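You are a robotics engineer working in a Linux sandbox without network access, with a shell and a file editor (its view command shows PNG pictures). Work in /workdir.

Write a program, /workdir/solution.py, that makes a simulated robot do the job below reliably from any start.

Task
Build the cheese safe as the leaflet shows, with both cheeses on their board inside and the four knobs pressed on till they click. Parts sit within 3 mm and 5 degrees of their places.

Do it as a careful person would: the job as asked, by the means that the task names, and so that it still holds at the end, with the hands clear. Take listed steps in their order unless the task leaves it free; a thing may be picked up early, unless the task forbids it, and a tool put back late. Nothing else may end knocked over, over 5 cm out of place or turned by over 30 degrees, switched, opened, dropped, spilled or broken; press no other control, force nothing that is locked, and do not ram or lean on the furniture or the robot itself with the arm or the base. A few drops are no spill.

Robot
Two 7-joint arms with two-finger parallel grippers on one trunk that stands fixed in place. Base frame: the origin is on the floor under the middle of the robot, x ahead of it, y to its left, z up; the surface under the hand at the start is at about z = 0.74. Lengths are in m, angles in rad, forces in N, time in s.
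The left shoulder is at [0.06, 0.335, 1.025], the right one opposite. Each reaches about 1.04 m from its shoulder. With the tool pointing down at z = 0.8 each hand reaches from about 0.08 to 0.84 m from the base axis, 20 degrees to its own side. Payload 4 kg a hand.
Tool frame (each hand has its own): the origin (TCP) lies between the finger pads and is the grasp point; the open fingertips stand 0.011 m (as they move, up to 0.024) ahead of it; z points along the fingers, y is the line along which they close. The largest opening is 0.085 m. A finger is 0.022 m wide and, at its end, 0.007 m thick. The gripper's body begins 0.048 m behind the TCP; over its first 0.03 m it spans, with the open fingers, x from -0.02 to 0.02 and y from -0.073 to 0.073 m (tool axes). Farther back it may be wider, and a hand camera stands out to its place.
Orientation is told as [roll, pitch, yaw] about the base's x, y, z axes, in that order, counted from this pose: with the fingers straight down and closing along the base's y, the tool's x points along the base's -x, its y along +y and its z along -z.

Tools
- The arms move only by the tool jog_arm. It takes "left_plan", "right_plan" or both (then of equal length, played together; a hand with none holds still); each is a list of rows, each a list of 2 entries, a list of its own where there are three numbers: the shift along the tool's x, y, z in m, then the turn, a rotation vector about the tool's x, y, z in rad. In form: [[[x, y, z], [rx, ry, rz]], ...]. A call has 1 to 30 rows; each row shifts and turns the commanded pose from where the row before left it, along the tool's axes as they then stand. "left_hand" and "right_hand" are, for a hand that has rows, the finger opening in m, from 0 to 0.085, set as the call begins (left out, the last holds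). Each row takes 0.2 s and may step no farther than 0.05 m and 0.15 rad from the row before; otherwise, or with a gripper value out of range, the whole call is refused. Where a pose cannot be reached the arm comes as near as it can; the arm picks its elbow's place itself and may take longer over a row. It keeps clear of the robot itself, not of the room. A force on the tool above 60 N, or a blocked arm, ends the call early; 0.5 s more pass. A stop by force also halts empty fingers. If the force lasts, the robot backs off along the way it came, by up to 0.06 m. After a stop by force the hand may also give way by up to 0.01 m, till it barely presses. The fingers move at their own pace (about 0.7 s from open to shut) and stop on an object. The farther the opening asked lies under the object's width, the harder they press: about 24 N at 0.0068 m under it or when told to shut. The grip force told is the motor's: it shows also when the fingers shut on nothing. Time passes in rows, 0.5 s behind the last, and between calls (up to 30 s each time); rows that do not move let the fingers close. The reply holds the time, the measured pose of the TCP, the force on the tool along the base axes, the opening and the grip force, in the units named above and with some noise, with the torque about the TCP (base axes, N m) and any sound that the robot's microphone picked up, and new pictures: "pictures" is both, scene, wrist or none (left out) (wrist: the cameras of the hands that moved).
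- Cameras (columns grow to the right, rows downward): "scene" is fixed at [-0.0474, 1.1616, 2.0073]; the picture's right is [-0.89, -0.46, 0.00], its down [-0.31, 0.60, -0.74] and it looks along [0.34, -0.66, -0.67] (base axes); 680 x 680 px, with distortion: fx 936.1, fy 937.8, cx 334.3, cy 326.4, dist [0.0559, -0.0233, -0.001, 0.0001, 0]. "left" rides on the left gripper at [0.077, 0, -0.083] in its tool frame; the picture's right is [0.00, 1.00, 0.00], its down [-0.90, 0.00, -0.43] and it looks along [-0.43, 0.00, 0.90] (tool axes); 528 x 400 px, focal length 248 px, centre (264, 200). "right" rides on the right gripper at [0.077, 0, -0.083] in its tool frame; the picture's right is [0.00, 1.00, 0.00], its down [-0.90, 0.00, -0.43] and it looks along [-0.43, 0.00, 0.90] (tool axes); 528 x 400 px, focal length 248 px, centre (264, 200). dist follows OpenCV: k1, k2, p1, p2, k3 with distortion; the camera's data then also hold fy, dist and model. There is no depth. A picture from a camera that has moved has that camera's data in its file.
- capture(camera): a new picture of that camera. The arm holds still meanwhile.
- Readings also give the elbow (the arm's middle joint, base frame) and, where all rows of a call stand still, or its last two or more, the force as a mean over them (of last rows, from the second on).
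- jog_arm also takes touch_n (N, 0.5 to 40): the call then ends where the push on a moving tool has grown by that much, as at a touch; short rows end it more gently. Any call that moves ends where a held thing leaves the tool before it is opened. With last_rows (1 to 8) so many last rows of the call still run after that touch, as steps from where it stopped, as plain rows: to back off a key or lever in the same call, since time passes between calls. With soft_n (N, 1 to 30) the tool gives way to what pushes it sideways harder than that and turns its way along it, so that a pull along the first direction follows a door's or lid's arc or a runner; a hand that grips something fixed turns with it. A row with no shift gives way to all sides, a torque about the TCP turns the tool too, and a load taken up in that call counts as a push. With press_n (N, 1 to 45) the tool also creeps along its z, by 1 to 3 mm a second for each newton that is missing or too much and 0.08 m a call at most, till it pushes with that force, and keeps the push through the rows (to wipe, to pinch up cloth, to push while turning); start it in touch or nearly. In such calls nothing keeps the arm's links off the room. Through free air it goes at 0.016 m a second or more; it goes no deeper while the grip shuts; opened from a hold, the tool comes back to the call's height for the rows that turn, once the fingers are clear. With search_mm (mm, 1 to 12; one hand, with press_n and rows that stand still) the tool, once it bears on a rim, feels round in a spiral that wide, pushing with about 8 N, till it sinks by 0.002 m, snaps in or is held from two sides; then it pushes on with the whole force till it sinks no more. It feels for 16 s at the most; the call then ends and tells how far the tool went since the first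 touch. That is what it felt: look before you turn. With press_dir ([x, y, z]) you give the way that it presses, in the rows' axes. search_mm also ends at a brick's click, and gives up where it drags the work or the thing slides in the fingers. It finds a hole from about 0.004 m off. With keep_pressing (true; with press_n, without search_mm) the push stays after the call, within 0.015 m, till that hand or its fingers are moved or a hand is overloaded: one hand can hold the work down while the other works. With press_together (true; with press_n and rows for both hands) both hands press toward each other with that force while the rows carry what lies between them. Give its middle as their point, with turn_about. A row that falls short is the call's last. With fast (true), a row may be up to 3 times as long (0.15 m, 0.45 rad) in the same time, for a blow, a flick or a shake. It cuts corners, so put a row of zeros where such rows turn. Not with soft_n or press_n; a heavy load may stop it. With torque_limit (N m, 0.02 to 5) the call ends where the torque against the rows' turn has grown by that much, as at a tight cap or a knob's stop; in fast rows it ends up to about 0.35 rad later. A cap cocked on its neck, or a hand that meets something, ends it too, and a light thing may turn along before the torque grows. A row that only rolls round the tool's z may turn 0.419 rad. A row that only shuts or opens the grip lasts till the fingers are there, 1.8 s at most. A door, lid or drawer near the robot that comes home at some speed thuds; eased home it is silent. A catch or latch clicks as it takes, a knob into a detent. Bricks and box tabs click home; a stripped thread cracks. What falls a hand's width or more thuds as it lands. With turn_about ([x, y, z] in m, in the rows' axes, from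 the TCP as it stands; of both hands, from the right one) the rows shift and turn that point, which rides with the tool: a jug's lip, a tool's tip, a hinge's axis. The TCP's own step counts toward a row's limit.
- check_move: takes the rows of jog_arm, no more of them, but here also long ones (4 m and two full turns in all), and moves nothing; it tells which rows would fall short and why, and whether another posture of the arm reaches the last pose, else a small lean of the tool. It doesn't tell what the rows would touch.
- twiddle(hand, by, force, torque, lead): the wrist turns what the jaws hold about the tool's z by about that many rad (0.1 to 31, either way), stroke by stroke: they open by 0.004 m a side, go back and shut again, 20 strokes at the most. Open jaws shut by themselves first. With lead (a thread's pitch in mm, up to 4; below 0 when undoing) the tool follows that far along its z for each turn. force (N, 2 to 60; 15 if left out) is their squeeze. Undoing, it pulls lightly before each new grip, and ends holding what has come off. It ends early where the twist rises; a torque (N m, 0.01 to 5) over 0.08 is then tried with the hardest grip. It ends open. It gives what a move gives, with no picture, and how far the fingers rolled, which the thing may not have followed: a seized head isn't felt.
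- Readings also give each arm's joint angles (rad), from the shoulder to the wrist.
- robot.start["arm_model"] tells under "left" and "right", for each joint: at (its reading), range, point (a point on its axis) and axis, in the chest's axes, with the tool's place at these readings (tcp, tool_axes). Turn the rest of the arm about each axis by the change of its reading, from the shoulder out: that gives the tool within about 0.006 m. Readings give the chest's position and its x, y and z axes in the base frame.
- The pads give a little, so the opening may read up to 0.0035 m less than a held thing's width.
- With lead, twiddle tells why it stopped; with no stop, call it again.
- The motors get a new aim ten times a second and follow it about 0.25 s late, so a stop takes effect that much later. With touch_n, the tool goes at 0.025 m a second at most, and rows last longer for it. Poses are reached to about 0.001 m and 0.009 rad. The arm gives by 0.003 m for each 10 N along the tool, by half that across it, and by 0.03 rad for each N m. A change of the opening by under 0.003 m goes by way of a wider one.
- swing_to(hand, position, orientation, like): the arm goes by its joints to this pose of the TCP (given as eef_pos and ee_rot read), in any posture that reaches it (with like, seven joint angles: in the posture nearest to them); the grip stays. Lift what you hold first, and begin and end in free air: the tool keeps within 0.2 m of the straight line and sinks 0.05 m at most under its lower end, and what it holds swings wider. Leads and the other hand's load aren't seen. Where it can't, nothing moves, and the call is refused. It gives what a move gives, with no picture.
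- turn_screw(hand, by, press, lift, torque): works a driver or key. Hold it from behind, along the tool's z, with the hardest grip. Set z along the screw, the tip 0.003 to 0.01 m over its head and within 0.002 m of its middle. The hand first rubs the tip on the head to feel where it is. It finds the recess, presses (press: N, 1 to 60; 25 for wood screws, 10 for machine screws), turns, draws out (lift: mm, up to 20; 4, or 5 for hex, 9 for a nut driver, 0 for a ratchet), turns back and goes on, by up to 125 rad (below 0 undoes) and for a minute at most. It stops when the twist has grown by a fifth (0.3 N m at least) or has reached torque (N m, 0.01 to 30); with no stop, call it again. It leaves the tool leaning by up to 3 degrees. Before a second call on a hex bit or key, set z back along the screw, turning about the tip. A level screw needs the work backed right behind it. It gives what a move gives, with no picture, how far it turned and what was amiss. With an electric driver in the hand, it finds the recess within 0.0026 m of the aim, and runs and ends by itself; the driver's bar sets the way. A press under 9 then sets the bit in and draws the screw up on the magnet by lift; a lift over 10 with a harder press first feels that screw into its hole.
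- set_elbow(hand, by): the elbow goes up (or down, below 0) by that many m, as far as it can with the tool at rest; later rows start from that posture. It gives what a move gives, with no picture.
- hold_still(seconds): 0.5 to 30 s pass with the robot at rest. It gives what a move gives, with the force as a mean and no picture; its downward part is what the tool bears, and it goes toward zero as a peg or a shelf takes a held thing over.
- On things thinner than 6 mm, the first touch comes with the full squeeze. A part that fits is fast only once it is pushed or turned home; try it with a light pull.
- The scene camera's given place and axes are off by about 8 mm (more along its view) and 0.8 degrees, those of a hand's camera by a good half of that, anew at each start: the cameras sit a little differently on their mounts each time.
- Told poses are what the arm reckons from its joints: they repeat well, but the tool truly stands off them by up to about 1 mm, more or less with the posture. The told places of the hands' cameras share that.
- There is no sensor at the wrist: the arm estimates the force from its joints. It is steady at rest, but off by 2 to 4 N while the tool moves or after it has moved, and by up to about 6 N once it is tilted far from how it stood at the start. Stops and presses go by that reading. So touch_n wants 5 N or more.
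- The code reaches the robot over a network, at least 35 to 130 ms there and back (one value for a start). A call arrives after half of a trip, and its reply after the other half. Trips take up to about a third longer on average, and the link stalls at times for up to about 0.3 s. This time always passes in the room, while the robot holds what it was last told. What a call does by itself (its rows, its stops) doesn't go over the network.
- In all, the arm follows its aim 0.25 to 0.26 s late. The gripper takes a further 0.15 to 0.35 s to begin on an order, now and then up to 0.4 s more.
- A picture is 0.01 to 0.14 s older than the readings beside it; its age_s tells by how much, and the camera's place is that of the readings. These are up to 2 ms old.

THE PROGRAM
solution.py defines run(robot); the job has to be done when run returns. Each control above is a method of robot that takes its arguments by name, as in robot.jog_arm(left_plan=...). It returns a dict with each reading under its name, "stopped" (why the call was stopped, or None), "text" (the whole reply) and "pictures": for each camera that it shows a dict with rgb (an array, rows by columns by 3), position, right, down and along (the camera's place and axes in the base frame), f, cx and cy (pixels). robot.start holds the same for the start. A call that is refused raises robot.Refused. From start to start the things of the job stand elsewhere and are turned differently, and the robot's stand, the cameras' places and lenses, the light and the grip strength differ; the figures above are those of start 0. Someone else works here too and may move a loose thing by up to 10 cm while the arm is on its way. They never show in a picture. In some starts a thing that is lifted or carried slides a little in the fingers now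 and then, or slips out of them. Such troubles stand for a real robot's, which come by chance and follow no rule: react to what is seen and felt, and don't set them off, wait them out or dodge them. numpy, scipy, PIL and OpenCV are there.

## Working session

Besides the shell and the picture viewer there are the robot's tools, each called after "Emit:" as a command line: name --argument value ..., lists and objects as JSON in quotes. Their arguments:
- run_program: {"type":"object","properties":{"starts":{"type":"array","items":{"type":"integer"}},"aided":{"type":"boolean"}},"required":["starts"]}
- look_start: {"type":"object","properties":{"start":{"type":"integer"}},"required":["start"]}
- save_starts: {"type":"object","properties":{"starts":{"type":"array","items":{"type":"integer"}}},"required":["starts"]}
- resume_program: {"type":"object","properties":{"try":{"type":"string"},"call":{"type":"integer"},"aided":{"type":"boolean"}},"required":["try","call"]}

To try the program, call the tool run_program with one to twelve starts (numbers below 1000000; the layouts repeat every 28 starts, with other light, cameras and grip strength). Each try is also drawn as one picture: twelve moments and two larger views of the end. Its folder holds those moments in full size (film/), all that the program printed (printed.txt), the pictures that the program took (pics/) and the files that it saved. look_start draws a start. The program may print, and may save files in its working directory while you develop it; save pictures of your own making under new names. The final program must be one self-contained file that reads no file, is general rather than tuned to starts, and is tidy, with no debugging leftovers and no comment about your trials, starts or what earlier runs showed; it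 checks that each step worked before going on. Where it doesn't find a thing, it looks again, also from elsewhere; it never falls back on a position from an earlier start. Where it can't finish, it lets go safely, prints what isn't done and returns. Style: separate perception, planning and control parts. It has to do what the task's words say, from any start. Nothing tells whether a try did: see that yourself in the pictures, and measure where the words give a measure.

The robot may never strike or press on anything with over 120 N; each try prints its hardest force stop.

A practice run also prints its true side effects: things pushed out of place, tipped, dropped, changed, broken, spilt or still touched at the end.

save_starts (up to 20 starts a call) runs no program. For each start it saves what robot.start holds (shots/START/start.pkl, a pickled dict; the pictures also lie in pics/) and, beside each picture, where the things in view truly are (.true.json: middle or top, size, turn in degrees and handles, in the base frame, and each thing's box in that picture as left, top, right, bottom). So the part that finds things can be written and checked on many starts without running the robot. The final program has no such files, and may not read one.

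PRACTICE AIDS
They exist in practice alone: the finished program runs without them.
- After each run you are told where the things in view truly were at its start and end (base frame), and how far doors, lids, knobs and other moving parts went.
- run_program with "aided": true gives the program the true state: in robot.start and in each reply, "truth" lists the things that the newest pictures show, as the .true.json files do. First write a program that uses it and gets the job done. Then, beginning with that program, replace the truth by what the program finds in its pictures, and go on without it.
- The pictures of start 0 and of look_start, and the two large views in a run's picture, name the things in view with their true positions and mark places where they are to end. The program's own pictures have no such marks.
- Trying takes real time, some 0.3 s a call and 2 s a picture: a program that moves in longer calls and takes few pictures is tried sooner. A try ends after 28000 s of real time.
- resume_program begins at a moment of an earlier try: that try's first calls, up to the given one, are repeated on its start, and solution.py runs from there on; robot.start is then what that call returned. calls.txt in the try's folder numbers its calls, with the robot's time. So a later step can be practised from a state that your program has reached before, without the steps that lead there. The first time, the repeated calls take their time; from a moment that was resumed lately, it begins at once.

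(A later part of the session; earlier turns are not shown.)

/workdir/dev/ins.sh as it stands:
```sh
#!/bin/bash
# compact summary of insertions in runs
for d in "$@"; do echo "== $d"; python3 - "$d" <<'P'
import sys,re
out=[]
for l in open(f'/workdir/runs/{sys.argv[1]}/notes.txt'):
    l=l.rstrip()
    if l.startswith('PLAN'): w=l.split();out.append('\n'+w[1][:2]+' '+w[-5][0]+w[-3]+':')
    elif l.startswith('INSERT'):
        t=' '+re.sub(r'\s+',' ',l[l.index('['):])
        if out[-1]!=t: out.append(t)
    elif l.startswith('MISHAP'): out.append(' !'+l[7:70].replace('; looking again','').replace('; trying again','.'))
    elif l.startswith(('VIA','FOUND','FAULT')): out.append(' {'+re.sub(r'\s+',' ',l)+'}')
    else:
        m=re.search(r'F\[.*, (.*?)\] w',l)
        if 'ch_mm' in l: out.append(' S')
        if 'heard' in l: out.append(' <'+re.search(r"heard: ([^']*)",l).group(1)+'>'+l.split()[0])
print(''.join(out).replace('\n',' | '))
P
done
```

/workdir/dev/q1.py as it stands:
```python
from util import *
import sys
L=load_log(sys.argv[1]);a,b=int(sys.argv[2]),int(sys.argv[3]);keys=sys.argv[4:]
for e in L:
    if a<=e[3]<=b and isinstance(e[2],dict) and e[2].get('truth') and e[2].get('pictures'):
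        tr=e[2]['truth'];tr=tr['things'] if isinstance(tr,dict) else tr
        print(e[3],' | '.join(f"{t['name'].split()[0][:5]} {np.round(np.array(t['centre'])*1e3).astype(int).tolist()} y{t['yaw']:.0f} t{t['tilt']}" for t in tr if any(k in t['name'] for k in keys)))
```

Emit:
run_program --starts '[204,215,216,217,218,219,220,221,222,223]' --aided true

```text
start 204: the program ran to its end; ended at 1411 s after 432 calls; force stops 0; side effects: none; picture: runs/036_start204/film.png
truly, at the start (base frame, m): cheese safe base middle [0.673, -0.156, 0.757], turned -91.0 degrees; corner post middle [0.525, 0.181, 0.811], turned -105.0 degrees; corner post middle [0.513, 0.133, 0.811], turned -105.0 degrees; corner post middle [0.5, 0.085, 0.811], turned -105.0 degrees; corner post middle [0.487, 0.036, 0.811], turned -105.0 degrees; short gauze panel middle [0.604, -0.41, 0.792], turned -82.0 degrees; short gauze panel middle [0.644, -0.405, 0.792], turned -82.0 degrees; long gauze panel middle [0.683, -0.399, 0.792], turned -82.0 degrees; long gauze panel middle [0.723, -0.394, 0.792], turned -82.0 degrees; cheese board middle [0.495, -0.381, 0.758], turned -49.0 degrees; small goat cheese middle [0.503, -0.559, 0.755], turned -130.0 degrees; small goat cheese middle [0.76, -0.574, 0.755], turned -43.0 degrees; cheese safe roof middle [0.699, 0.084, 0.761], turned 86.0 degrees; wooden knob middle [0.618, 0.243, 0.753], turned -179.0 degrees; wooden knob middle [0.815, 0.19, 0.753], turned -3.0 degrees; wooden knob middle [0.744, 0.318, 0.753], turned 67.0 degrees
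truly, at the end (base frame, m): cheese safe base middle [0.673, -0.156, 0.757], turned -91.0 degrees; corner post middle [0.73, -0.076, 0.817], turned 179.0 degrees; corner post middle [0.618, -0.076, 0.816], turned -89.0 degrees; corner post middle [0.617, -0.236, 0.817], turned 0.0 degrees; short gauze panel middle [0.674, -0.076, 0.813], turned 0.0 degrees; short gauze panel middle [0.673, -0.236, 0.813], turned -1.0 degrees; long gauze panel middle [0.729, -0.156, 0.813], turned -90.0 degrees; long gauze panel middle [0.618, -0.156, 0.813], turned 89.0 degrees; cheese board middle [0.674, -0.156, 0.787], turned -90.0 degrees; small goat cheese middle [0.675, -0.122, 0.793], turned -96.0 degrees; small goat cheese middle [0.674, -0.19, 0.793], turned 47.0 degrees; cheese safe roof middle [0.674, -0.156, 0.88], turned 90.0 degrees; wooden knob middle [0.731, -0.076, 0.882], turned 173.0 degrees; wooden knob middle [0.618, -0.076, 0.882], turned -4.0 degrees; wooden knob middle [0.729, -0.237, 0.882], turned 22.0 degrees; wooden knob middle [0.617, -0.236, 0.882], turned -179.0 degrees
42 the cheese fell out of the fingers; looking again
71 the cheese stands otherwise than was thought; looking again
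88 the cheese needs a closer look; looking again
260 the long panel caught on a post; trying again
280 the long panel can't be put in; looking again
351 the knob isn't where it was; looking again
432 the cheese safe is built
432 calls 432 real 1544 cpu 265

start 215: the program ran to its end; ended at 1138 s after 333 calls; force stops 0; side effects: none; picture: runs/036_start215/film.png
truly, at the start (base frame, m): cheese safe base middle [0.561, -0.161, 0.757], turned -78.0 degrees; corner post middle [0.506, 0.17, 0.811], turned -84.0 degrees; corner post middle [0.511, 0.121, 0.811], turned -84.0 degrees; corner post middle [0.517, 0.071, 0.811], turned -84.0 degrees; corner post middle [0.522, 0.021, 0.811], turned -84.0 degrees; short gauze panel middle [0.705, -0.371, 0.792], turned -90.0 degrees; short gauze panel middle [0.745, -0.371, 0.792], turned -90.0 degrees; long gauze panel middle [0.785, -0.371, 0.792], turned -90.0 degrees; long gauze panel middle [0.825, -0.37, 0.792], turned -90.0 degrees; cheese board middle [0.727, -0.556, 0.758], turned 71.0 degrees; small goat cheese middle [0.893, -0.439, 0.755], turned -25.0 degrees; small goat cheese middle [0.603, -0.551, 0.755], turned -111.0 degrees; cheese safe roof middle [0.74, 0.11, 0.761], turned 112.0 degrees; wooden knob middle [0.64, 0.374, 0.753], turned -168.0 degrees; wooden knob middle [0.758, 0.321, 0.753], turned -28.0 degrees; wooden knob middle [0.588, 0.296, 0.753], turned 173.0 degrees
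truly, at the end (base frame, m): cheese safe base middle [0.561, -0.161, 0.757], turned -78.0 degrees; corner post middle [0.491, -0.094, 0.817], turned -78.0 degrees; corner post middle [0.523, -0.251, 0.816], turned 12.0 degrees; short gauze panel middle [0.578, -0.239, 0.813], turned 12.0 degrees; long gauze panel middle [0.507, -0.173, 0.813], turned -78.0 degrees; cheese board middle [0.563, -0.16, 0.787], turned 102.0 degrees; small goat cheese middle [0.569, -0.193, 0.793], turned 35.0 degrees; cheese safe roof middle [0.562, -0.161, 0.88], turned 102.0 degrees; wooden knob middle [0.523, -0.251, 0.882], turned 129.0 degrees; wooden knob middle [0.6, -0.071, 0.882], turned -91.0 degrees; wooden knob middle [0.491, -0.095, 0.882], turned 95.0 degrees; wooden knob middle [0.633, -0.228, 0.882], turned -55.0 degrees
35 the cheese isn't where it was; looking again
67 the cheese fell out of the fingers; looking again
333 the cheese safe is built
333 calls 333 real 1376 cpu 264

start 216: the program ran to its end; ended at 1296 s after 396 calls; force stops 0; side effects: none; picture: runs/036_start216/film.png
truly, at the start (base frame, m): cheese safe base middle [0.6, -0.193, 0.757], turned -62.0 degrees; corner post middle [0.469, 0.157, 0.811], turned -89.0 degrees; corner post middle [0.47, 0.107, 0.811], turned -89.0 degrees; corner post middle [0.471, 0.057, 0.811], turned -89.0 degrees; corner post middle [0.471, 0.007, 0.811], turned -89.0 degrees; short gauze panel middle [0.571, -0.474, 0.792], turned -75.0 degrees; short gauze panel middle [0.609, -0.464, 0.792], turned -75.0 degrees; long gauze panel middle [0.648, -0.454, 0.792], turned -75.0 degrees; long gauze panel middle [0.687, -0.444, 0.792], turned -75.0 degrees; cheese board middle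 [0.475, -0.564, 0.758], turned 92.0 degrees; small goat cheese middle [0.712, -0.612, 0.755], turned -73.0 degrees; small goat cheese middle [0.611, -0.688, 0.755], turned 35.0 degrees; cheese safe roof middle [0.593, 0.077, 0.761], turned -93.0 degrees; wooden knob middle [0.841, 0.304, 0.753], turned -89.0 degrees; wooden knob middle [0.779, 0.102, 0.753], turned -40.0 degrees; wooden knob middle [0.843, 0.117, 0.753], turned 100.0 degrees
truly, at the end (base frame, m): cheese safe base middle [0.6, -0.193, 0.757], turned -62.0 degrees; corner post middle [0.686, -0.238, 0.817], turned 118.0 degrees; corner post middle [0.611, -0.097, 0.816], turned -152.0 degrees; corner post middle [0.513, -0.149, 0.817], turned -62.0 degrees; corner post middle [0.588, -0.291, 0.816], turned 28.0 degrees; short gauze panel middle [0.637, -0.264, 0.813], turned 28.0 degrees; short gauze panel middle [0.562, -0.123, 0.813], turned 28.0 degrees; long gauze panel middle [0.649, -0.167, 0.813], turned -62.0 degrees; long gauze panel middle [0.55, -0.22, 0.813], turned -62.0 degrees; cheese board middle [0.6, -0.193, 0.787], turned 118.0 degrees; small goat cheese middle [0.585, -0.163, 0.793], turned -141.0 degrees; cheese safe roof middle [0.599, -0.194, 0.88], turned -62.0 degrees; wooden knob middle [0.588, -0.291, 0.882], turned -139.0 degrees; wooden knob middle [0.686, -0.238, 0.882], turned -42.0 degrees; wooden knob middle [0.513, -0.149, 0.882], turned 80.0 degrees; wooden knob middle [0.611, -0.097, 0.882], turned 112.0 degrees
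41 the cheese fell out of the fingers; looking again
73 the cheese fell out of the fingers; looking again
311 the knob isn't where it was; looking again
344 the knob doesn't go in; trying again
359 the knob didn't click; looking again
396 the cheese safe is built
396 calls 396 real 1477 cpu 263

start 217: the program ran to its end; ended at 1111 s after 345 calls; force stops 0; side effects: none; picture: runs/036_start217/film.png
truly, at the start (base frame, m): cheese safe base middle [0.551, -0.202, 0.757], turned 10.0 degrees; corner post middle [0.437, 0.177, 0.811], turned -83.0 degrees; corner post middle [0.443, 0.128, 0.811], turned -83.0 degrees; corner post middle [0.45, 0.078, 0.811], turned -83.0 degrees; corner post middle [0.456, 0.028, 0.811], turned -83.0 degrees; short gauze panel middle [0.574, -0.412, 0.792], turned -93.0 degrees; short gauze panel middle [0.614, -0.414, 0.792], turned -93.0 degrees; long gauze panel middle [0.654, -0.416, 0.792], turned -93.0 degrees; long gauze panel middle [0.694, -0.418, 0.792], turned -93.0 degrees; cheese board middle [0.45, -0.483, 0.758], turned -169.0 degrees; small goat cheese middle [0.428, -0.386, 0.755], turned 106.0 degrees; small goat cheese middle [0.673, -0.558, 0.755], turned 108.0 degrees; cheese safe roof middle [0.626, 0.048, 0.761], turned -80.0 degrees; wooden knob middle [0.721, 0.285, 0.753], turned -38.0 degrees; wooden knob middle [0.485, 0.262, 0.753], turned -54.0 degrees; wooden knob middle [0.832, 0.122, 0.753], turned -164.0 degrees
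truly, at the end (base frame, m): cheese safe base middle [0.551, -0.202, 0.757], turned 10.0 degrees; corner post middle [0.621, -0.134, 0.816], turned -170.0 degrees; corner post middle [0.463, -0.16, 0.817], turned -80.0 degrees; corner post middle [0.482, -0.271, 0.816], turned 9.0 degrees; short gauze panel middle [0.473, -0.216, 0.813], turned 100.0 degrees; long gauze panel middle [0.56, -0.258, 0.813], turned 10.0 degrees; long gauze panel middle [0.541, -0.147, 0.813], turned 10.0 degrees; cheese board middle [0.551, -0.202, 0.787], turned -170.0 degrees; small goat cheese middle [0.518, -0.208, 0.793], turned 137.0 degrees; cheese safe roof middle [0.551, -0.202, 0.88], turned -170.0 degrees; wooden knob middle [0.482, -0.271, 0.882], turned -133.0 degrees; wooden knob middle [0.639, -0.244, 0.882], turned -105.0 degrees; wooden knob middle [0.463, -0.16, 0.882], turned 146.0 degrees; wooden knob middle [0.621, -0.134, 0.882], turned -139.0 degrees; panel holder middle [0.634, -0.415, 0.754], turned -93.0 degrees
34 the cheese isn't where it was; looking again
64 the cheese fell out of the fingers; looking again
345 the cheese safe is built
345 calls 345 real 1163 cpu 168

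start 218: the program ran to its end; ended at 1402 s after 300 calls; force stops 0; side effects: none; picture: runs/036_start218/film.png
truly, at the start (base frame, m): cheese safe base middle [0.585, -0.042, 0.757], turned 160.0 degrees; corner post middle [0.438, 0.315, 0.811], turned -80.0 degrees; corner post middle [0.446, 0.266, 0.811], turned -80.0 degrees; corner post middle [0.455, 0.217, 0.811], turned -80.0 degrees; corner post middle [0.464, 0.168, 0.811], turned -80.0 degrees; short gauze panel middle [0.599, -0.279, 0.792], turned -90.0 degrees; short gauze panel middle [0.639, -0.279, 0.792], turned -90.0 degrees; long gauze panel middle [0.679, -0.279, 0.792], turned -90.0 degrees; long gauze panel middle [0.719, -0.279, 0.792], turned -90.0 degrees; cheese board middle [0.539, -0.498, 0.758], turned 177.0 degrees; small goat cheese middle [0.469, -0.297, 0.755], turned -145.0 degrees; small goat cheese middle [0.682, -0.453, 0.755], turned -107.0 degrees; cheese safe roof middle [0.633, 0.239, 0.761], turned 2.0 degrees; wooden knob middle [0.411, 0.08, 0.753], turned 10.0 degrees; wooden knob middle [0.538, 0.354, 0.753], turned 17.0 degrees; wooden knob middle [0.477, 0.437, 0.753], turned -121.0 degrees
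truly, at the end (base frame, m): cheese safe base middle [0.585, -0.042, 0.757], turned 160.0 degrees; corner post middle [0.438, 0.315, 0.811], turned -80.0 degrees; corner post middle [0.446, 0.266, 0.811], turned -80.0 degrees; corner post middle [0.455, 0.217, 0.811], turned -80.0 degrees; corner post middle [0.464, 0.168, 0.811], turned -80.0 degrees; short gauze panel middle [0.67, -0.348, 0.792], turned -90.0 degrees; short gauze panel middle [0.71, -0.349, 0.792], turned -90.0 degrees; long gauze panel middle [0.749, -0.35, 0.792], turned -90.0 degrees; long gauze panel middle [0.79, -0.349, 0.792], turned -90.0 degrees; cheese board middle [0.586, -0.042, 0.787], turned 160.0 degrees; small goat cheese middle [0.618, -0.054, 0.793], turned 175.0 degrees; small goat cheese middle [0.69, -0.412, 0.789], turned 116.0 degrees; cheese safe roof middle [0.633, 0.239, 0.761], turned 2.0 degrees; wooden knob middle [0.411, 0.08, 0.753], turned 10.0 degrees; wooden knob middle [0.538, 0.354, 0.753], turned 17.0 degrees; wooden knob middle [0.477, 0.437, 0.753], turned -121.0 degrees
46 the cheese fell out of the fingers; looking again
79 the cheese fell out of the fingers; looking again
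111 the cheese slipped out; looking again
154 the cheese isn't where it was; looking again
298 stopping: the cheese is nowhere to be found
300 not in place: cheese, post, post, post, post, short panel, short panel, long panel, long panel, roof, knob, knob, knob, knob
300 calls 300 real 1712 cpu 471

start 219: the program ran to its end; ended at 1248 s after 370 calls; force stops 0; side effects: none; picture: runs/036_start219/film.png
truly, at the start (base frame, m): cheese safe base middle [0.503, -0.153, 0.757], turned -88.0 degrees; corner post middle [0.555, 0.19, 0.811], turned -105.0 degrees; corner post middle [0.543, 0.141, 0.811], turned -105.0 degrees; corner post middle [0.53, 0.093, 0.811], turned -105.0 degrees; corner post middle [0.517, 0.045, 0.811], turned -105.0 degrees; short gauze panel middle [0.535, -0.435, 0.792], turned -63.0 degrees; short gauze panel middle [0.571, -0.417, 0.792], turned -63.0 degrees; long gauze panel middle [0.607, -0.399, 0.792], turned -63.0 degrees; long gauze panel middle [0.643, -0.381, 0.792], turned -63.0 degrees; cheese board middle [0.76, -0.228, 0.758], turned -84.0 degrees; small goat cheese middle [0.589, -0.564, 0.755], turned 118.0 degrees; small goat cheese middle [0.641, -0.159, 0.755], turned 18.0 degrees; cheese safe roof middle [0.794, 0.29, 0.761], turned -77.0 degrees; wooden knob middle [0.553, 0.256, 0.753], turned 167.0 degrees; wooden knob middle [0.48, 0.256, 0.753], turned -67.0 degrees; wooden knob middle [0.534, 0.315, 0.753], turned 81.0 degrees
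truly, at the end (base frame, m): cheese safe base middle [0.503, -0.153, 0.757], turned -88.0 degrees; corner post middle [0.445, -0.075, 0.817], turned -88.0 degrees; corner post middle [0.561, -0.231, 0.817], turned 92.0 degrees; corner post middle [0.449, -0.235, 0.816], turned 2.0 degrees; short gauze panel middle [0.505, -0.233, 0.813], turned 2.0 degrees; cheese board middle [0.503, -0.152, 0.787], turned -89.0 degrees; small goat cheese middle [0.505, -0.186, 0.793], turned -135.0 degrees; cheese safe roof middle [0.503, -0.152, 0.88], turned -88.0 degrees; wooden knob middle [0.445, -0.075, 0.882], turned 153.0 degrees; wooden knob middle [0.557, -0.072, 0.882], turned -111.0 degrees; wooden knob middle [0.449, -0.235, 0.882], turned 23.0 degrees; wooden knob middle [0.561, -0.231, 0.882], turned -44.0 degrees; panel holder middle [0.589, -0.408, 0.754], turned -63.0 degrees
42 the cheese fell out of the fingers; looking again
74 the cheese fell out of the fingers; looking again
370 the cheese safe is built
370 calls 370 real 1589 cpu 354

start 220: the program ran to its end; ended at 2117 s after 646 calls; force stops 0; side effects: none; picture: runs/036_start220/film.png
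truly, at the start (base frame, m): cheese safe base middle [0.748, -0.147, 0.757], turned -170.0 degrees; corner post middle [0.558, 0.106, 0.811], turned -108.0 degrees; corner post middle [0.543, 0.058, 0.811], turned -108.0 degrees; corner post middle [0.528, 0.011, 0.811], turned -108.0 degrees; corner post middle [0.513, -0.037, 0.811], turned -108.0 degrees; short gauze panel middle [0.628, -0.361, 0.792], turned -115.0 degrees; short gauze panel middle [0.665, -0.378, 0.792], turned -115.0 degrees; long gauze panel middle [0.701, -0.395, 0.792], turned -115.0 degrees; long gauze panel middle [0.737, -0.413, 0.792], turned -115.0 degrees; cheese board middle [0.551, -0.164, 0.758], turned -70.0 degrees; small goat cheese middle [0.529, -0.424, 0.755], turned -52.0 degrees; small goat cheese middle [0.729, -0.595, 0.755], turned 171.0 degrees; cheese safe roof middle [0.736, 0.121, 0.761], turned 97.0 degrees; wooden knob middle [0.927, 0.076, 0.753], turned -50.0 degrees; wooden knob middle [0.789, 0.297, 0.753], turned -97.0 degrees; wooden knob middle [0.748, 0.305, 0.753], turned 89.0 degrees
truly, at the end (base frame, m): cheese safe base middle [0.626, -0.178, 0.757], turned -170.0 degrees; corner post middle [0.695, -0.109, 0.816], turned -170.0 degrees; corner post middle [0.537, -0.137, 0.817], turned -80.0 degrees; corner post middle [0.557, -0.247, 0.816], turned 9.0 degrees; short gauze panel middle [0.547, -0.193, 0.813], turned -80.0 degrees; long gauze panel middle [0.636, -0.233, 0.813], turned -170.0 degrees; long gauze panel middle [0.615, -0.124, 0.813], turned -170.0 degrees; cheese safe roof middle [0.626, -0.178, 0.88], turned 10.0 degrees; wooden knob middle [0.537, -0.137, 0.882], turned -24.0 degrees; wooden knob middle [0.695, -0.109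, 0.882], turned -132.0 degrees; wooden knob middle [0.557, -0.247, 0.882], turned 9.0 degrees; wooden knob middle [0.714, -0.219, 0.882], turned 18.0 degrees
50 the cheese fell out of the fingers; looking again
84 the cheese slipped out; looking again
107 the cheese can't be drawn out; looking again
126 the cheese fell out of the fingers; looking again
216 the cheese needs a closer look; looking again
241 the cheese fell out of the fingers; looking again
271 the cheese stands otherwise than was thought; looking again
305 the cheese needs a closer look; looking again
486 the long panel caught on a post; trying again
533 the knob doesn't go in; trying again
547 the knob doesn't go in; trying again
560 the knob doesn't go in; trying again
570 the knob can't be put in; looking again
646 the cheese safe is built
646 calls 646 real 1983 cpu 329

start 221: the program ran to its end; ended at 844 s after 176 calls; force stops 0; side effects: cs cheese1 on the floor; picture: runs/036_start221/film.png
truly, at the start (base frame, m): cheese safe base middle [0.554, -0.145, 0.757], turned -14.0 degrees; corner post middle [0.532, 0.191, 0.811], turned -91.0 degrees; corner post middle [0.531, 0.141, 0.811], turned -91.0 degrees; corner post middle [0.531, 0.091, 0.811], turned -91.0 degrees; corner post middle [0.53, 0.041, 0.811], turned -91.0 degrees; short gauze panel middle [0.652, -0.372, 0.792], turned -80.0 degrees; short gauze panel middle [0.691, -0.365, 0.792], turned -80.0 degrees; long gauze panel middle [0.73, -0.357, 0.792], turned -80.0 degrees; long gauze panel middle [0.77, -0.35, 0.792], turned -80.0 degrees; cheese board middle [0.507, -0.352, 0.758], turned -48.0 degrees; small goat cheese middle [0.554, -0.564, 0.755], turned 5.0 degrees; small goat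 cheese middle [0.699, -0.538, 0.755], turned 49.0 degrees; cheese safe roof middle [0.722, 0.184, 0.761], turned -80.0 degrees; wooden knob middle [0.683, 0.034, 0.753], turned 21.0 degrees; wooden knob middle [0.454, 0.111, 0.753], turned -125.0 degrees; wooden knob middle [0.65, 0.358, 0.753], turned 50.0 degrees
truly, at the end (base frame, m): cheese safe base middle [0.554, -0.145, 0.757], turned -14.0 degrees; corner post middle [0.532, 0.191, 0.811], turned -91.0 degrees; corner post middle [0.531, 0.141, 0.811], turned -91.0 degrees; corner post middle [0.531, 0.091, 0.811], turned -91.0 degrees; corner post middle [0.53, 0.041, 0.811], turned -91.0 degrees; short gauze panel middle [0.652, -0.371, 0.792], turned -80.0 degrees; short gauze panel middle [0.691, -0.365, 0.792], turned -80.0 degrees; long gauze panel middle [0.73, -0.357, 0.792], turned -80.0 degrees; long gauze panel middle [0.77, -0.35, 0.792], turned -80.0 degrees; cheese board middle [0.554, -0.146, 0.787], turned -14.0 degrees; small goat cheese middle [0.554, -0.564, 0.755], turned 5.0 degrees; cheese safe roof middle [0.722, 0.184, 0.761], turned -80.0 degrees; wooden knob middle [0.683, 0.034, 0.753], turned 21.0 degrees; wooden knob middle [0.454, 0.111, 0.753], turned -125.0 degrees; wooden knob middle [0.65, 0.358, 0.753], turned 50.0 degrees; wooden knob middle [0.52, 0.289, 0.753], turned -137.0 degrees
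44 the cheese fell out of the fingers; looking again
174 stopping: the cheese is nowhere to be found
176 not in place: cheese, cheese, post, post, post, post, short panel, short panel, long panel, long panel, roof, knob, knob, knob, knob
176 calls 176 real 1148 cpu 287

start 222: the program ran to its end; ended at 1344 s after 424 calls; force stops 0; side effects: none; picture: runs/036_start222/film.png
truly, at the start (base frame, m): cheese safe base middle [0.629, -0.154, 0.757], turned -178.0 degrees; corner post middle [0.459, 0.173, 0.811], turned -65.0 degrees; corner post middle [0.48, 0.128, 0.811], turned -65.0 degrees; corner post middle [0.502, 0.082, 0.811], turned -65.0 degrees; corner post middle [0.523, 0.037, 0.811], turned -65.0 degrees; short gauze panel middle [0.643, -0.344, 0.792], turned -110.0 degrees; short gauze panel middle [0.68, -0.357, 0.792], turned -110.0 degrees; long gauze panel middle [0.718, -0.371, 0.792], turned -110.0 degrees; long gauze panel middle [0.756, -0.385, 0.792], turned -110.0 degrees; cheese board middle [0.509, -0.411, 0.758], turned -32.0 degrees; small goat cheese middle [0.636, -0.534, 0.755], turned 43.0 degrees; small goat cheese middle [0.919, -0.537, 0.755], turned -139.0 degrees; cheese safe roof middle [0.711, 0.142, 0.761], turned -149.0 degrees; wooden knob middle [0.596, 0.304, 0.753], turned -3.0 degrees; wooden knob middle [0.524, 0.268, 0.753], turned -39.0 degrees; wooden knob middle [0.738, 0.372, 0.753], turned 26.0 degrees
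truly, at the end (base frame, m): cheese safe base middle [0.629, -0.154, 0.757], turned -178.0 degrees; corner post middle [0.711, -0.207, 0.816], turned 92.0 degrees; corner post middle [0.708, -0.095, 0.816], turned -178.0 degrees; corner post middle [0.548, -0.1, 0.816], turned -88.0 degrees; corner post middle [0.551, -0.212, 0.816], turned 2.0 degrees; short gauze panel middle [0.709, -0.152, 0.813], turned -88.0 degrees; short gauze panel middle [0.549, -0.156, 0.813], turned -88.0 degrees; long gauze panel middle [0.631, -0.209, 0.813], turned -178.0 degrees; long gauze panel middle [0.628, -0.098, 0.813], turned -178.0 degrees; cheese board middle [0.63, -0.154, 0.787], turned 2.0 degrees; small goat cheese middle [0.665, -0.152, 0.793], turned -157.0 degrees; small goat cheese middle [0.596, -0.154, 0.793], turned -107.0 degrees; cheese safe roof middle [0.629, -0.154, 0.88], turned -178.0 degrees; wooden knob middle [0.551, -0.212, 0.882], turned -92.0 degrees; wooden knob middle [0.711, -0.207, 0.882], turned -82.0 degrees; wooden knob middle [0.708, -0.095, 0.882], turned -17.0 degrees
43 the cheese fell out of the fingers; looking again
73 the cheese fell out of the fingers; looking again
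103 the cheese stands otherwise than was thought; looking again
126 the cheese stands otherwise than was thought; looking again
143 the cheese needs a closer look; looking again
424 the cheese safe is built
424 calls 424 real 1383 cpu 202

start 223: the program ran to its end; ended at 1646 s after 466 calls; force stops 0; side effects: none; picture: runs/036_start223/film.png
truly, at the start (base frame, m): cheese safe base middle [0.501, -0.159, 0.757], turned 149.0 degrees; corner post middle [0.443, 0.194, 0.811], turned -112.0 degrees; corner post middle [0.424, 0.147, 0.811], turned -112.0 degrees; corner post middle [0.405, 0.101, 0.811], turned -112.0 degrees; corner post middle [0.386, 0.055, 0.811], turned -112.0 degrees; short gauze panel middle [0.567, -0.405, 0.792], turned -92.0 degrees; short gauze panel middle [0.607, -0.406, 0.792], turned -92.0 degrees; long gauze panel middle [0.647, -0.408, 0.792], turned -92.0 degrees; long gauze panel middle [0.687, -0.409, 0.792], turned -92.0 degrees; cheese board middle [0.436, -0.378, 0.758], turned -25.0 degrees; small goat cheese middle [0.391, -0.498, 0.755], turned 128.0 degrees; small goat cheese middle [0.497, -0.512, 0.755], turned -29.0 degrees; cheese safe roof middle [0.627, 0.117, 0.761], turned -92.0 degrees; wooden knob middle [0.542, 0.268, 0.753], turned 148.0 degrees; wooden knob middle [0.512, 0.377, 0.753], turned -152.0 degrees; wooden knob middle [0.605, 0.356, 0.753], turned -156.0 degrees
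truly, at the end (base frame, m): cheese safe base middle [0.501, -0.159, 0.757], turned 149.0 degrees; corner post middle [0.54, -0.249, 0.816], turned 58.0 degrees; corner post middle [0.462, -0.069, 0.816], turned -121.0 degrees; corner post middle [0.403, -0.165, 0.816], turned -31.0 degrees; short gauze panel middle [0.433, -0.117, 0.813], turned 58.0 degrees; long gauze panel middle [0.472, -0.207, 0.813], turned -31.0 degrees; cheese board middle [0.502, -0.158, 0.787], turned -31.0 degrees; small goat cheese middle [0.474, -0.141, 0.793], turned 156.0 degrees; small goat cheese middle [0.532, -0.176, 0.793], turned 14.0 degrees; cheese safe roof middle [0.501, -0.159, 0.88], turned -32.0 degrees; wooden knob middle [0.54, -0.249, 0.882], turned 177.0 degrees; wooden knob middle [0.462, -0.069, 0.882], turned 161.0 degrees; wooden knob middle [0.599, -0.153, 0.882], turned 158.0 degrees; wooden knob middle [0.403, -0.165, 0.882], turned -133.0 degrees; panel holder middle [0.627, -0.407, 0.754], turned -92.0 degrees
37 the cheese isn't where it was; looking again
69 the cheese fell out of the fingers; looking again
97 the cheese stands otherwise than was thought; looking again
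114 the cheese needs a closer look; looking again
157 the cheese slipped out; looking again
285 the short panel fell out of the fingers; looking again
466 the cheese safe is built
466 calls 466 real 1573 cpu 274
```

```bash
cd /workdir/dev; for s in 204 215 216 217 218 219 220 221 222 223; do echo == $s; python q1.py 036_start$s 0 999 goat | awk '{k=$0; sub(/^[0-9]+ /,"",k); gsub(/\[[^]]*\] y-?[0-9]+/,"",k); if (k!=p && k!="") print; p=k}' | awk 'NF>1' | grep -v 't0.0 | .* t0.0$' | head -12 | cut -c1-110; python q1.py 036_start$s 0 999 goat | awk 'NF>8' | tail -1; done
```

```text
== 204
0 small [503, -559, 755] y-130 t0 | small [760, -574, 755] y-43 t0
46 small [686, -284, 755] y75 t180 | small [760, -574, 755] y-43 t0
82 small [490, -178, 820] y48 t108 | small [760, -574, 755] y-43 t0
84 small [489, -180, 763] y58 t109 | small [760, -574, 755] y-43 t0
88 small [490, -181, 761] y59 t106 | small [760, -574, 755] y-43 t0
112 small [493, -80, 800] y-139 t1 | small [760, -574, 755] y-43 t0
118 small [490, -81, 755] y-140 t0 | small [760, -574, 755] y-43 t0
145 small [675, -122, 793] y-96 t0 | small [674, -189, 861] y47 t2
150 small [675, -122, 793] y-96 t0 | small [674, -190, 793] y47 t0
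430 small [675, -122, 793] y-96 t0 | small [674, -190, 793] y47 t0
== 215
0 small [893, -439, 755] y-25 t0 | small [603, -551, 755] y-111 t0
331 small [555, -128, 793] y76 t0 | small [569, -193, 793] y35 t0
== 216
0 small [712, -612, 755] y-73 t0 | small [611, -688, 755] y35 t0
394 small [585, -163, 793] y-141 t0 | small [617, -223, 793] y-60 t0
== 217
0 small [428, -386, 755] y106 t0 | small [673, -558, 755] y108 t0
117 small [518, -208, 861] y137 t1 | small [585, -196, 793] y-138 t0
118 small [518, -208, 807] y137 t0 | small [585, -196, 793] y-138 t0
343 small [518, -208, 793] y137 t0 | small [585, -196, 793] y-138 t0
== 218
0 small [469, -297, 755] y-145 t0 | small [682, -453, 755] y-107 t0
83 small [508, -238, 755] y-149 t0 | small [610, -352, 790] y-79 t80
115 small [508, -238, 755] y-149 t0 | small [620, -341, 789] y116 t106
298 small [618, -54, 793] y175 t0 | small [690, -412, 789] y116 t106
== 219
0 small [589, -564, 755] y118 t0 | small [641, -159, 755] y18 t0
310 small [505, -186, 793] y-135 t0
306 small [505, -186, 793] y-135 t0 | small [503, -118, 793] y130 t0
== 220
0 small [529, -424, 755] y-52 t0 | small [729, -595, 755] y171 t0
125 small [897, -155, 761] y25 t106 | small [730, -594, 755] y174 t0
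211 small [550, 220, 808] y-43 t102 | small [658, -174, 793] y-146 t0
216 small [551, 221, 761] y-42 t106 | small [658, -174, 793] y-146 t0
243 small [539, 208, 762] y-80 t80 | small [658, -174, 793] y-146 t0
260 small [610, -20, 849] y18 t176 | small [658, -174, 793] y-146 t0
262 small [609, -22, 756] y18 t177 | small [658, -174, 793] y-146 t0
265 small [609, -22, 755] y17 t180 | small [658, -174, 793] y-146 t0
300 small [550, 220, 823] y117 t106 | small [658, -174, 793] y-146 t0
301 small [550, 219, 781] y116 t107 | small [658, -174, 793] y-146 t0
305 small [549, 220, 761] y117 t106 | small [658, -174, 793] y-146 t0
330 small [609, -22, 869] y-6 t2 | small [658, -174, 793] y-146 t0
644 small [592, -185, 793] y34 t0 | small [658, -174, 793] y-146 t0
== 221
0 small [554, -564, 755] y5 t0 | small [699, -538, 755] y49 t0
174 small [554, -564, 755] y5 t0 | small [724, -848, 15] y1 t0
== 222
0 small [636, -534, 755] y43 t0 | small [919, -537, 755] y-139 t0
45 small [641, -410, 783] y99 t180 | small [919, -537, 755] y-139 t0
77 small [612, -342, 762] y-93 t80 | small [919, -537, 755] y-139 t0
114 small [468, -45, 798] y154 t178 | small [919, -537, 755] y-139 t0
115 small [467, -44, 770] y154 t179 | small [919, -537, 755] y-139 t0
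120 small [467, -44, 755] y154 t180 | small [919, -537, 755] y-139 t0
138 small [489, -319, 806] y-149 t108 | small [919, -537, 755] y-139 t0
143 small [488, -318, 761] y-149 t106 | small [919, -537, 755] y-139 t0
166 small [471, -40, 834] y-144 t2 | small [919, -537, 755] y-139 t0
171 small [471, -40, 755] y-144 t0 | small [919, -537, 755] y-139 t0
422 small [665, -152, 793] y-157 t0 | small [596, -154, 793] y-107 t0
== 223
0 small [391, -498, 755] y128 t0 | small [497, -512, 755] y-29 t0
73 small [461, -437, 755] y128 t0 | small [493, -327, 755] y-33 t180
109 small [461, -437, 755] y128 t0 | small [650, -59, 804] y140 t106
181 small [461, -437, 755] y128 t0 | small [630, -62, 797] y31 t2
186 small [461, -437, 755] y128 t0 | small [630, -62, 755] y30 t0
464 small [474, -141, 793] y156 t0 | small [532, -176, 793] y14 t0
```

View /workdir/runs/036_start218/film.png

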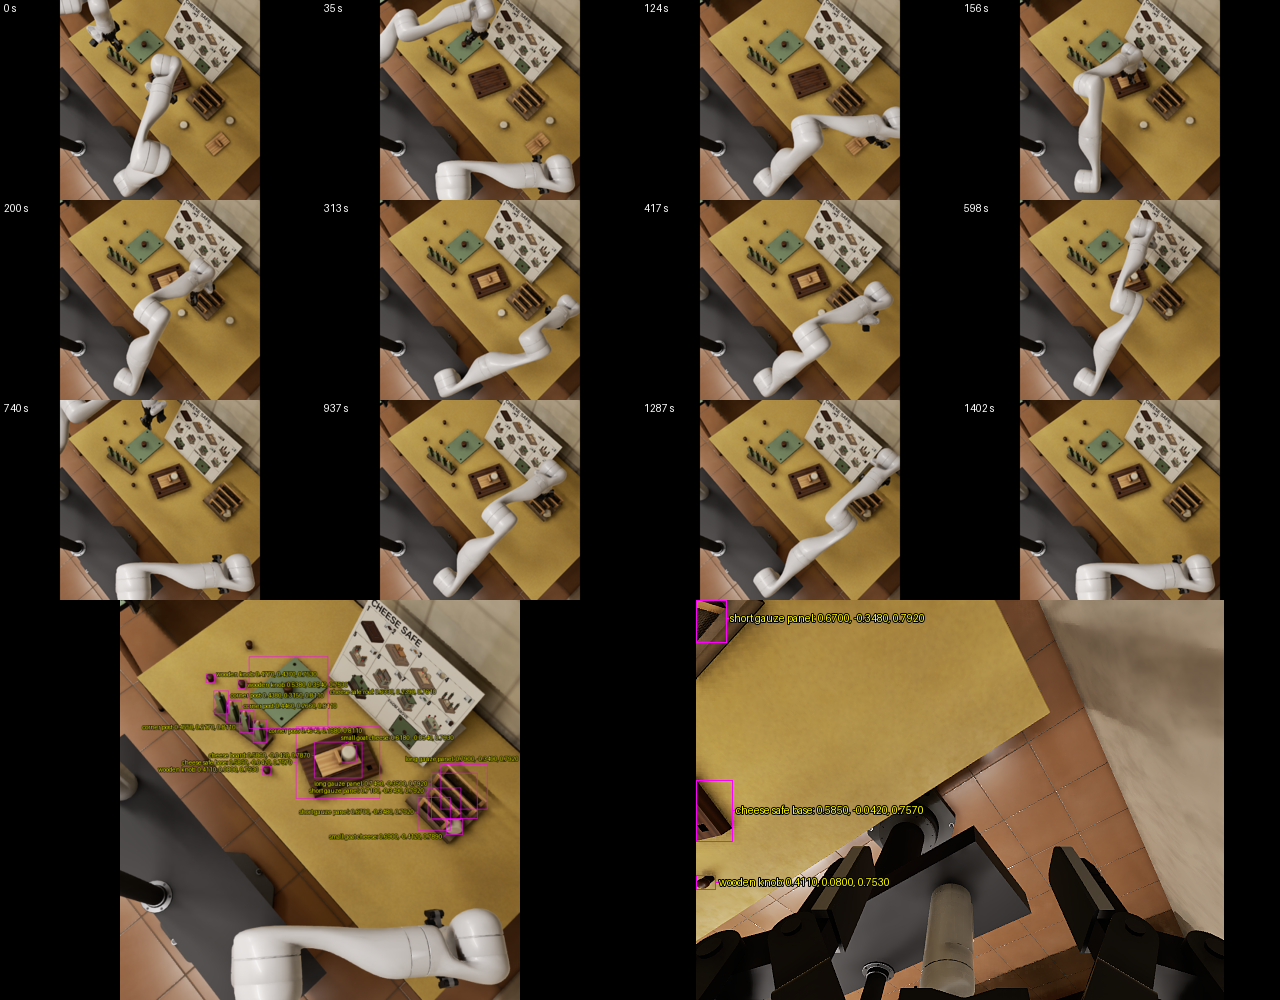

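```bash
cd /workdir/dev; ./ins.sh 036_start218 036_start220 036_start221 036_start204 036_start216 | cut -c1-3500; python q1.py 036_start218 70 300 goat holder | awk '{k=$0; sub(/^[0-9]+ /,"",k); if (k!=p && k!="") print; p=k}' | head -30
```

```text
== 036_start218
 | bo r0: [0.6 0.2 0.6] | ch r0: {FAULT drop at 3/17} !the cheese fell out of the fingers {FOUND cheese True [ 0.507 -0.239 0.755] tilt 0 fallen False holder None} {FOUND cheese True [ 0.507 -0.239 0.755] tilt 0 fallen False holder None} | ch r0: {FAULT drop at 5/23} !the cheese fell out of the fingers {FOUND cheese True [ 0.608 -0.353 0.791] tilt 97 fallen True holder None} {FOUND cheese True [ 0.609 -0.353 0.79 ] tilt 100 fallen True holder None} | ch r65: {VIA None [ 0.39 -0.02 0.74] tilt 0.0} !the cheese slipped out {FOUND cheese True [ 0.619 -0.342 0.789] tilt 103 fallen True holder None} | ch r0: [ 0.7 -0.4 0.6] {VIA slide panel rack [ 0.071 -0.071 0. ]} | ch l60: {VIA None [ 0.39 -0.02 0.74] tilt 0.0} !the cheese isn't where it was {FOUND cheese False [ 0.619 -0.342 0.789] tilt 103 fallen True holder None} {FOUND cheese False [ 0.619 -0.342 0.789] tilt 103 fallen True holder None} {FOUND cheese False [ 0.619 -0.342 0.789] tilt 103 fallen True holder None} {FOUND cheese False [ 0.619 -0.342 0.789] tilt 103 fallen True holder None} {FOUND cheese False [ 0.619 -0.342 0.789] tilt 103 fallen True holder None} {FOUND cheese False [ 0.619 -0.342 0.789] tilt 103 fallen True holder None} {FOUND cheese False [ 0.619 -0.342 0.789] tilt 103 fallen True holder None} {FOUND cheese False [ 0.619 -0.342 0.789] tilt 103 fallen True holder None} {FOUND cheese False [ 0.619 -0.342 0.789] tilt 103 fallen True holder None} {FOUND cheese False [ 0.619 -0.342 0.789] tilt 103 fallen True holder None} {FOUND cheese False [ 0.619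 -0.342 0.789] tilt 103 fallen True holder None} !stopping: the cheese is nowhere to be found !not in place: cheese, post, post, post, post, short panel, shor
== 036_start220
 | bo r5: [0.7 0.9 0.5] {VIA slide base [-0.126 -0.034 0. ]} | ch r0: {FAULT drop at 12/16} !the cheese fell out of the fingers {FOUND cheese True [ 0.76 -0.199 0.754] tilt 0 fallen False holder None} {FOUND cheese True [ 0.76 -0.199 0.754] tilt 0 fallen False holder None} | ch r0: !the cheese slipped out {FOUND cheese True [ 0.765 -0.2 0.754] tilt 0 fallen False holder None} | ch r5: !the cheese can't be drawn out {FOUND cheese True [ 0.73 -0.593 0.754] tilt 0 fallen False holder None} | ch r5: !the cheese fell out of the fingers {FOUND cheese True [ 0.889 -0.158 0.759] tilt 102 fallen True holder None} {FOUND cheese True [ 0.888 -0.158 0.76 ] tilt 103 fallen True holder None} | ch r5: [-0.2 -0. 0.4] {VIA poke cheese right [-0.06 0.104 0. ]} {FOUND cheese True [ 0.857 -0.05 0.759] tilt 101 fallen True holder None} | ch r60: {VIA None [0.545 0.206 0.765] tilt 1.8} [-0.1 0.1 0.1] !the cheese needs a closer look {FOUND cheese True [0.551 0.222 0.76 ] tilt 97 fallen True holder None} | ch l55: {VIA None [ 0.61 -0.02 0.74] tilt 0.0} !the cheese fell out of the fingers {FOUND cheese True [0.539 0.209 0.762] tilt 97 fallen True holder None} | ch l50: {VIA None [ 0.61 -0.02 0.74] tilt 0.0} [-0.1 -0.5 2.1] | ch r0: !the cheese stands otherwise than was thought | ch r30: {VIA None [0.55 0.234 0.767] tilt 1.9} [-0. -0. -0.] !the cheese needs a closer look {FOUND cheese True [0.549 0.22 0.761] tilt 104 fallen True holder None} | ch l60: {VIA None [ 0.61 -0.02 0.74] tilt 0.0} [-0.6 -0.2 -0. ] | ch r0: [ 0.2 0.3 -0.1] | po r0: [ 0.2 -0.4 0.7] | po r0: [0.7 0.1 0.6] | po r0: [-0.3 -0.5 0.1] | po r0: [ 0. -0.2 0.4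] | sh r0: [1.1 0.6 5.2] | sh r0: [0.2 0.2 0.7] | lo r0: [ 0.5 -0.1 0.2] | lo r0: !the long panel caught on a post. [-0.7 0.3 0.2] | ro l15: [ 0.3 -1. 1.2] | kn l30: !the knob doesn't go in. !the knob doesn't go in. !the knob doesn't go in. [-0.5 -0.3 0.9] !the knob can't be put in {FOUND knob True [0.633 0.006 0.753] tilt 0 fallen False holder None} | kn r0: <snap>595 [ 0.4 -0.1 1.4] | kn l15: <snap>612 [ 0.3 -0.7 0.7] | kn l15: <snap>627 [-0.1 -0. 2.1] | kn l35: <snap>642 [ 0.4 -0.1 0. ] !the cheese safe is built
== 036_start221
 | bo r0: [-0.2 0. 0.9] | ch r0: {FAULT drop at 6/23} <thud>44 !the cheese fell out of the fingers <thud>45 {FOUND cheese False [ 0.648 -0.364 0.754] tilt 0 fallen False holder None} {FOUND cheese False [ 0.648 -0.364 0.754] tilt 0 fallen False holder None} {FOUND cheese False [ 0.648 -0.364 0.754] tilt 0 fallen False holder None} {FOUND cheese False [ 0.648 -0.364 0.754] tilt 0 fallen False holder None} {FOUND cheese False [ 0.648 -0.364 0.754] tilt 0 fallen False holder None} {FOUND cheese False [ 0.648 -0.364 0.754] tilt 0 fallen False holder None} {FOUND cheese False [ 0.648 -0.364 0.754] tilt 0 fallen False holder None} {FOUND cheese False [ 0.648 -0.364 0.754] tilt 0 fallen False holder None} {FOUND cheese False [ 0.648 -0.364 0.754] tilt 0 fallen False holder None} {FOUND cheese False [ 0.648 -0.364 0.754] tilt 0 fallen False holder None} !stopping: the cheese is nowhere to be found !not in place: cheese, cheese, post, post, post, post, short pan
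== 036_start204
 | bo r0: [0.6 0.2 0.6] | ch r0: {FAULT drop at 17/26} !the cheese fell out of the fingers {FOUND cheese True [ 0.687 -0.285 0.756] tilt 0 fallen False holder None} {FOUND knob False [0.897 0.055 0.753] tilt 0 fallen False holder None} {FOUND cheese True [ 0.686 -0.284 0.757] tilt 0 fallen False holder None} {FOUND knob False [0.897 0.055 0.753] tilt 0 fallen False holder None} | ch r0: !the cheese stands otherwise than was thought | ch r10: {VIA None [ 0.49 -0.166 0.767] tilt 1.9} [ 0.5 -0.1 -0.3] !the cheese needs a closer look {FOUND cheese True [ 0.49 -0.181 0.76 ] tilt 106 fallen True holder None} | ch l60: {VIA None [ 0.49 -0.08 0.74] tilt 0.0} [ 1. -0.1 0.2] | ch r0: [ 0.1 -0.2 0.3] | ch r5: [0.3 0.1 0.6] | po r5: [0.4 0.3 0.4] | po r0: [ 0.1 -0.6 1.6] | po r0: [0. 0.9 1.3] | po r0: [ 0.2 -0.1 0.3] | sh r5: [-0.2 0.8 1.2] | sh r0: [0.5 1. 1.1] | lo r-15: !the long panel caught on a post. S [-0.5 -0.2 -4.3] !the long panel can't be put in {FOUND long panel True [ 0.683 -0.4 0.792] tilt 0 fallen False holder panel rack} {FOUND knob False [0.899 0.06 0.753] tilt 0 fallen False holder None} | lo r-15: [ 1.5 -0.1 0.4] | lo r0: [ 1. -0.1 0.9] | ro r10: [0.7 0.2 2.4] | kn r20: !the knob isn't where it was {FOUND knob True [0.674 0.286 0.753] tilt 0 fallen False holder None} {FOUND knob True [0.674 0.285 0.753] tilt 0 fallen False holder None} | kn l20: <snap>386 [ 0.8 -0.1 1. ] | kn l35: <snap>401 [0.8 0.2 0.4] | kn l10: <snap>414 [ 1.3 -0.2 1.7] | kn l35: <snap>428 [ 0.4 -0. -0.3] !the cheese safe is built
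== 036_start216
 | bo r0: [0.4 0.5 0.5] | ch r0: {FAULT drop at 8/26} !the cheese fell out of the fingers {FOUND cheese True [ 0.544 -0.576 0.755] tilt 0 fallen False holder None} {FOUND cheese True [ 0.544 -0.576 0.755] tilt 0 fallen False holder None} | ch r0: {FAULT drop at 17/24} <thud>73 !the cheese fell out of the fingers {FOUND cheese True [ 0.669 -0.329 0.755] tilt 0 fallen False holder None} {FOUND cheese True [ 0.669 -0.329 0.755] tilt 0 fallen False holder None} | ch r5: [ 0.4 -0.2 0.3] | ch r-5: [ 0.5 -0. -0.1] | po r0: [ 0.3 -0.3 0.7] | po r0: [-0.1 0.7 -0. ] | po r0: [-0.4 -0.3 0. ] | po r0: [-0.4 -0. 0.5] | sh r0: [-0.1 -0.2 0.8] | sh r0: [ 0.6 -0.2 0.6] | lo r0: [-0.4 0.7 0. ] | lo r0: [0.6 0.3 1.7] | ro r0: [0.4 0.1 2. ] | kn r25: <snap>291 [0.5 0.7 2.2] | kn l5: <snap>305 [ 0.3 -1. 2.5] | kn l25: !the knob isn't where it was {FOUND knob True [0.782 0.35 0.753] tilt 0 fallen False holder None} {FOUND knob True [0.783 0.35 0.754] tilt 0 fallen False holder None} | kn l25: !the knob doesn't go in. [ 0.2 -1.7 -0.2] !the knob didn't click | kn r0: <snap>372 [0.8 0.9 3.1] | kn l20: <snap>392 [ 0.2 -1.5 1.5] !the cheese safe is built
70 small [508, -238, 755] y-149 t0 | small [682, -453, 755] y-107 t0
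83 small [508, -238, 755] y-149 t0 | small [610, -352, 790] y-79 t80
115 small [508, -238, 755] y-149 t0 | small [620, -341, 789] y116 t106
132 small [618, -53, 859] y175 t0 | small [620, -341, 789] y116 t106
133 small [618, -54, 807] y175 t0 | small [620, -341, 789] y116 t106
134 small [618, -54, 794] y175 t0 | small [620, -341, 789] y116 t106
137 small [618, -54, 793] y175 t0 | small [620, -341, 789] y116 t106
145 small [618, -54, 793] y175 t0 | small [685, -407, 789] y116 t106
146 small [618, -54, 793] y175 t0 | small [689, -412, 789] y116 t106
147 small [618, -54, 793] y175 t0 | small [690, -412, 789] y116 t106
```

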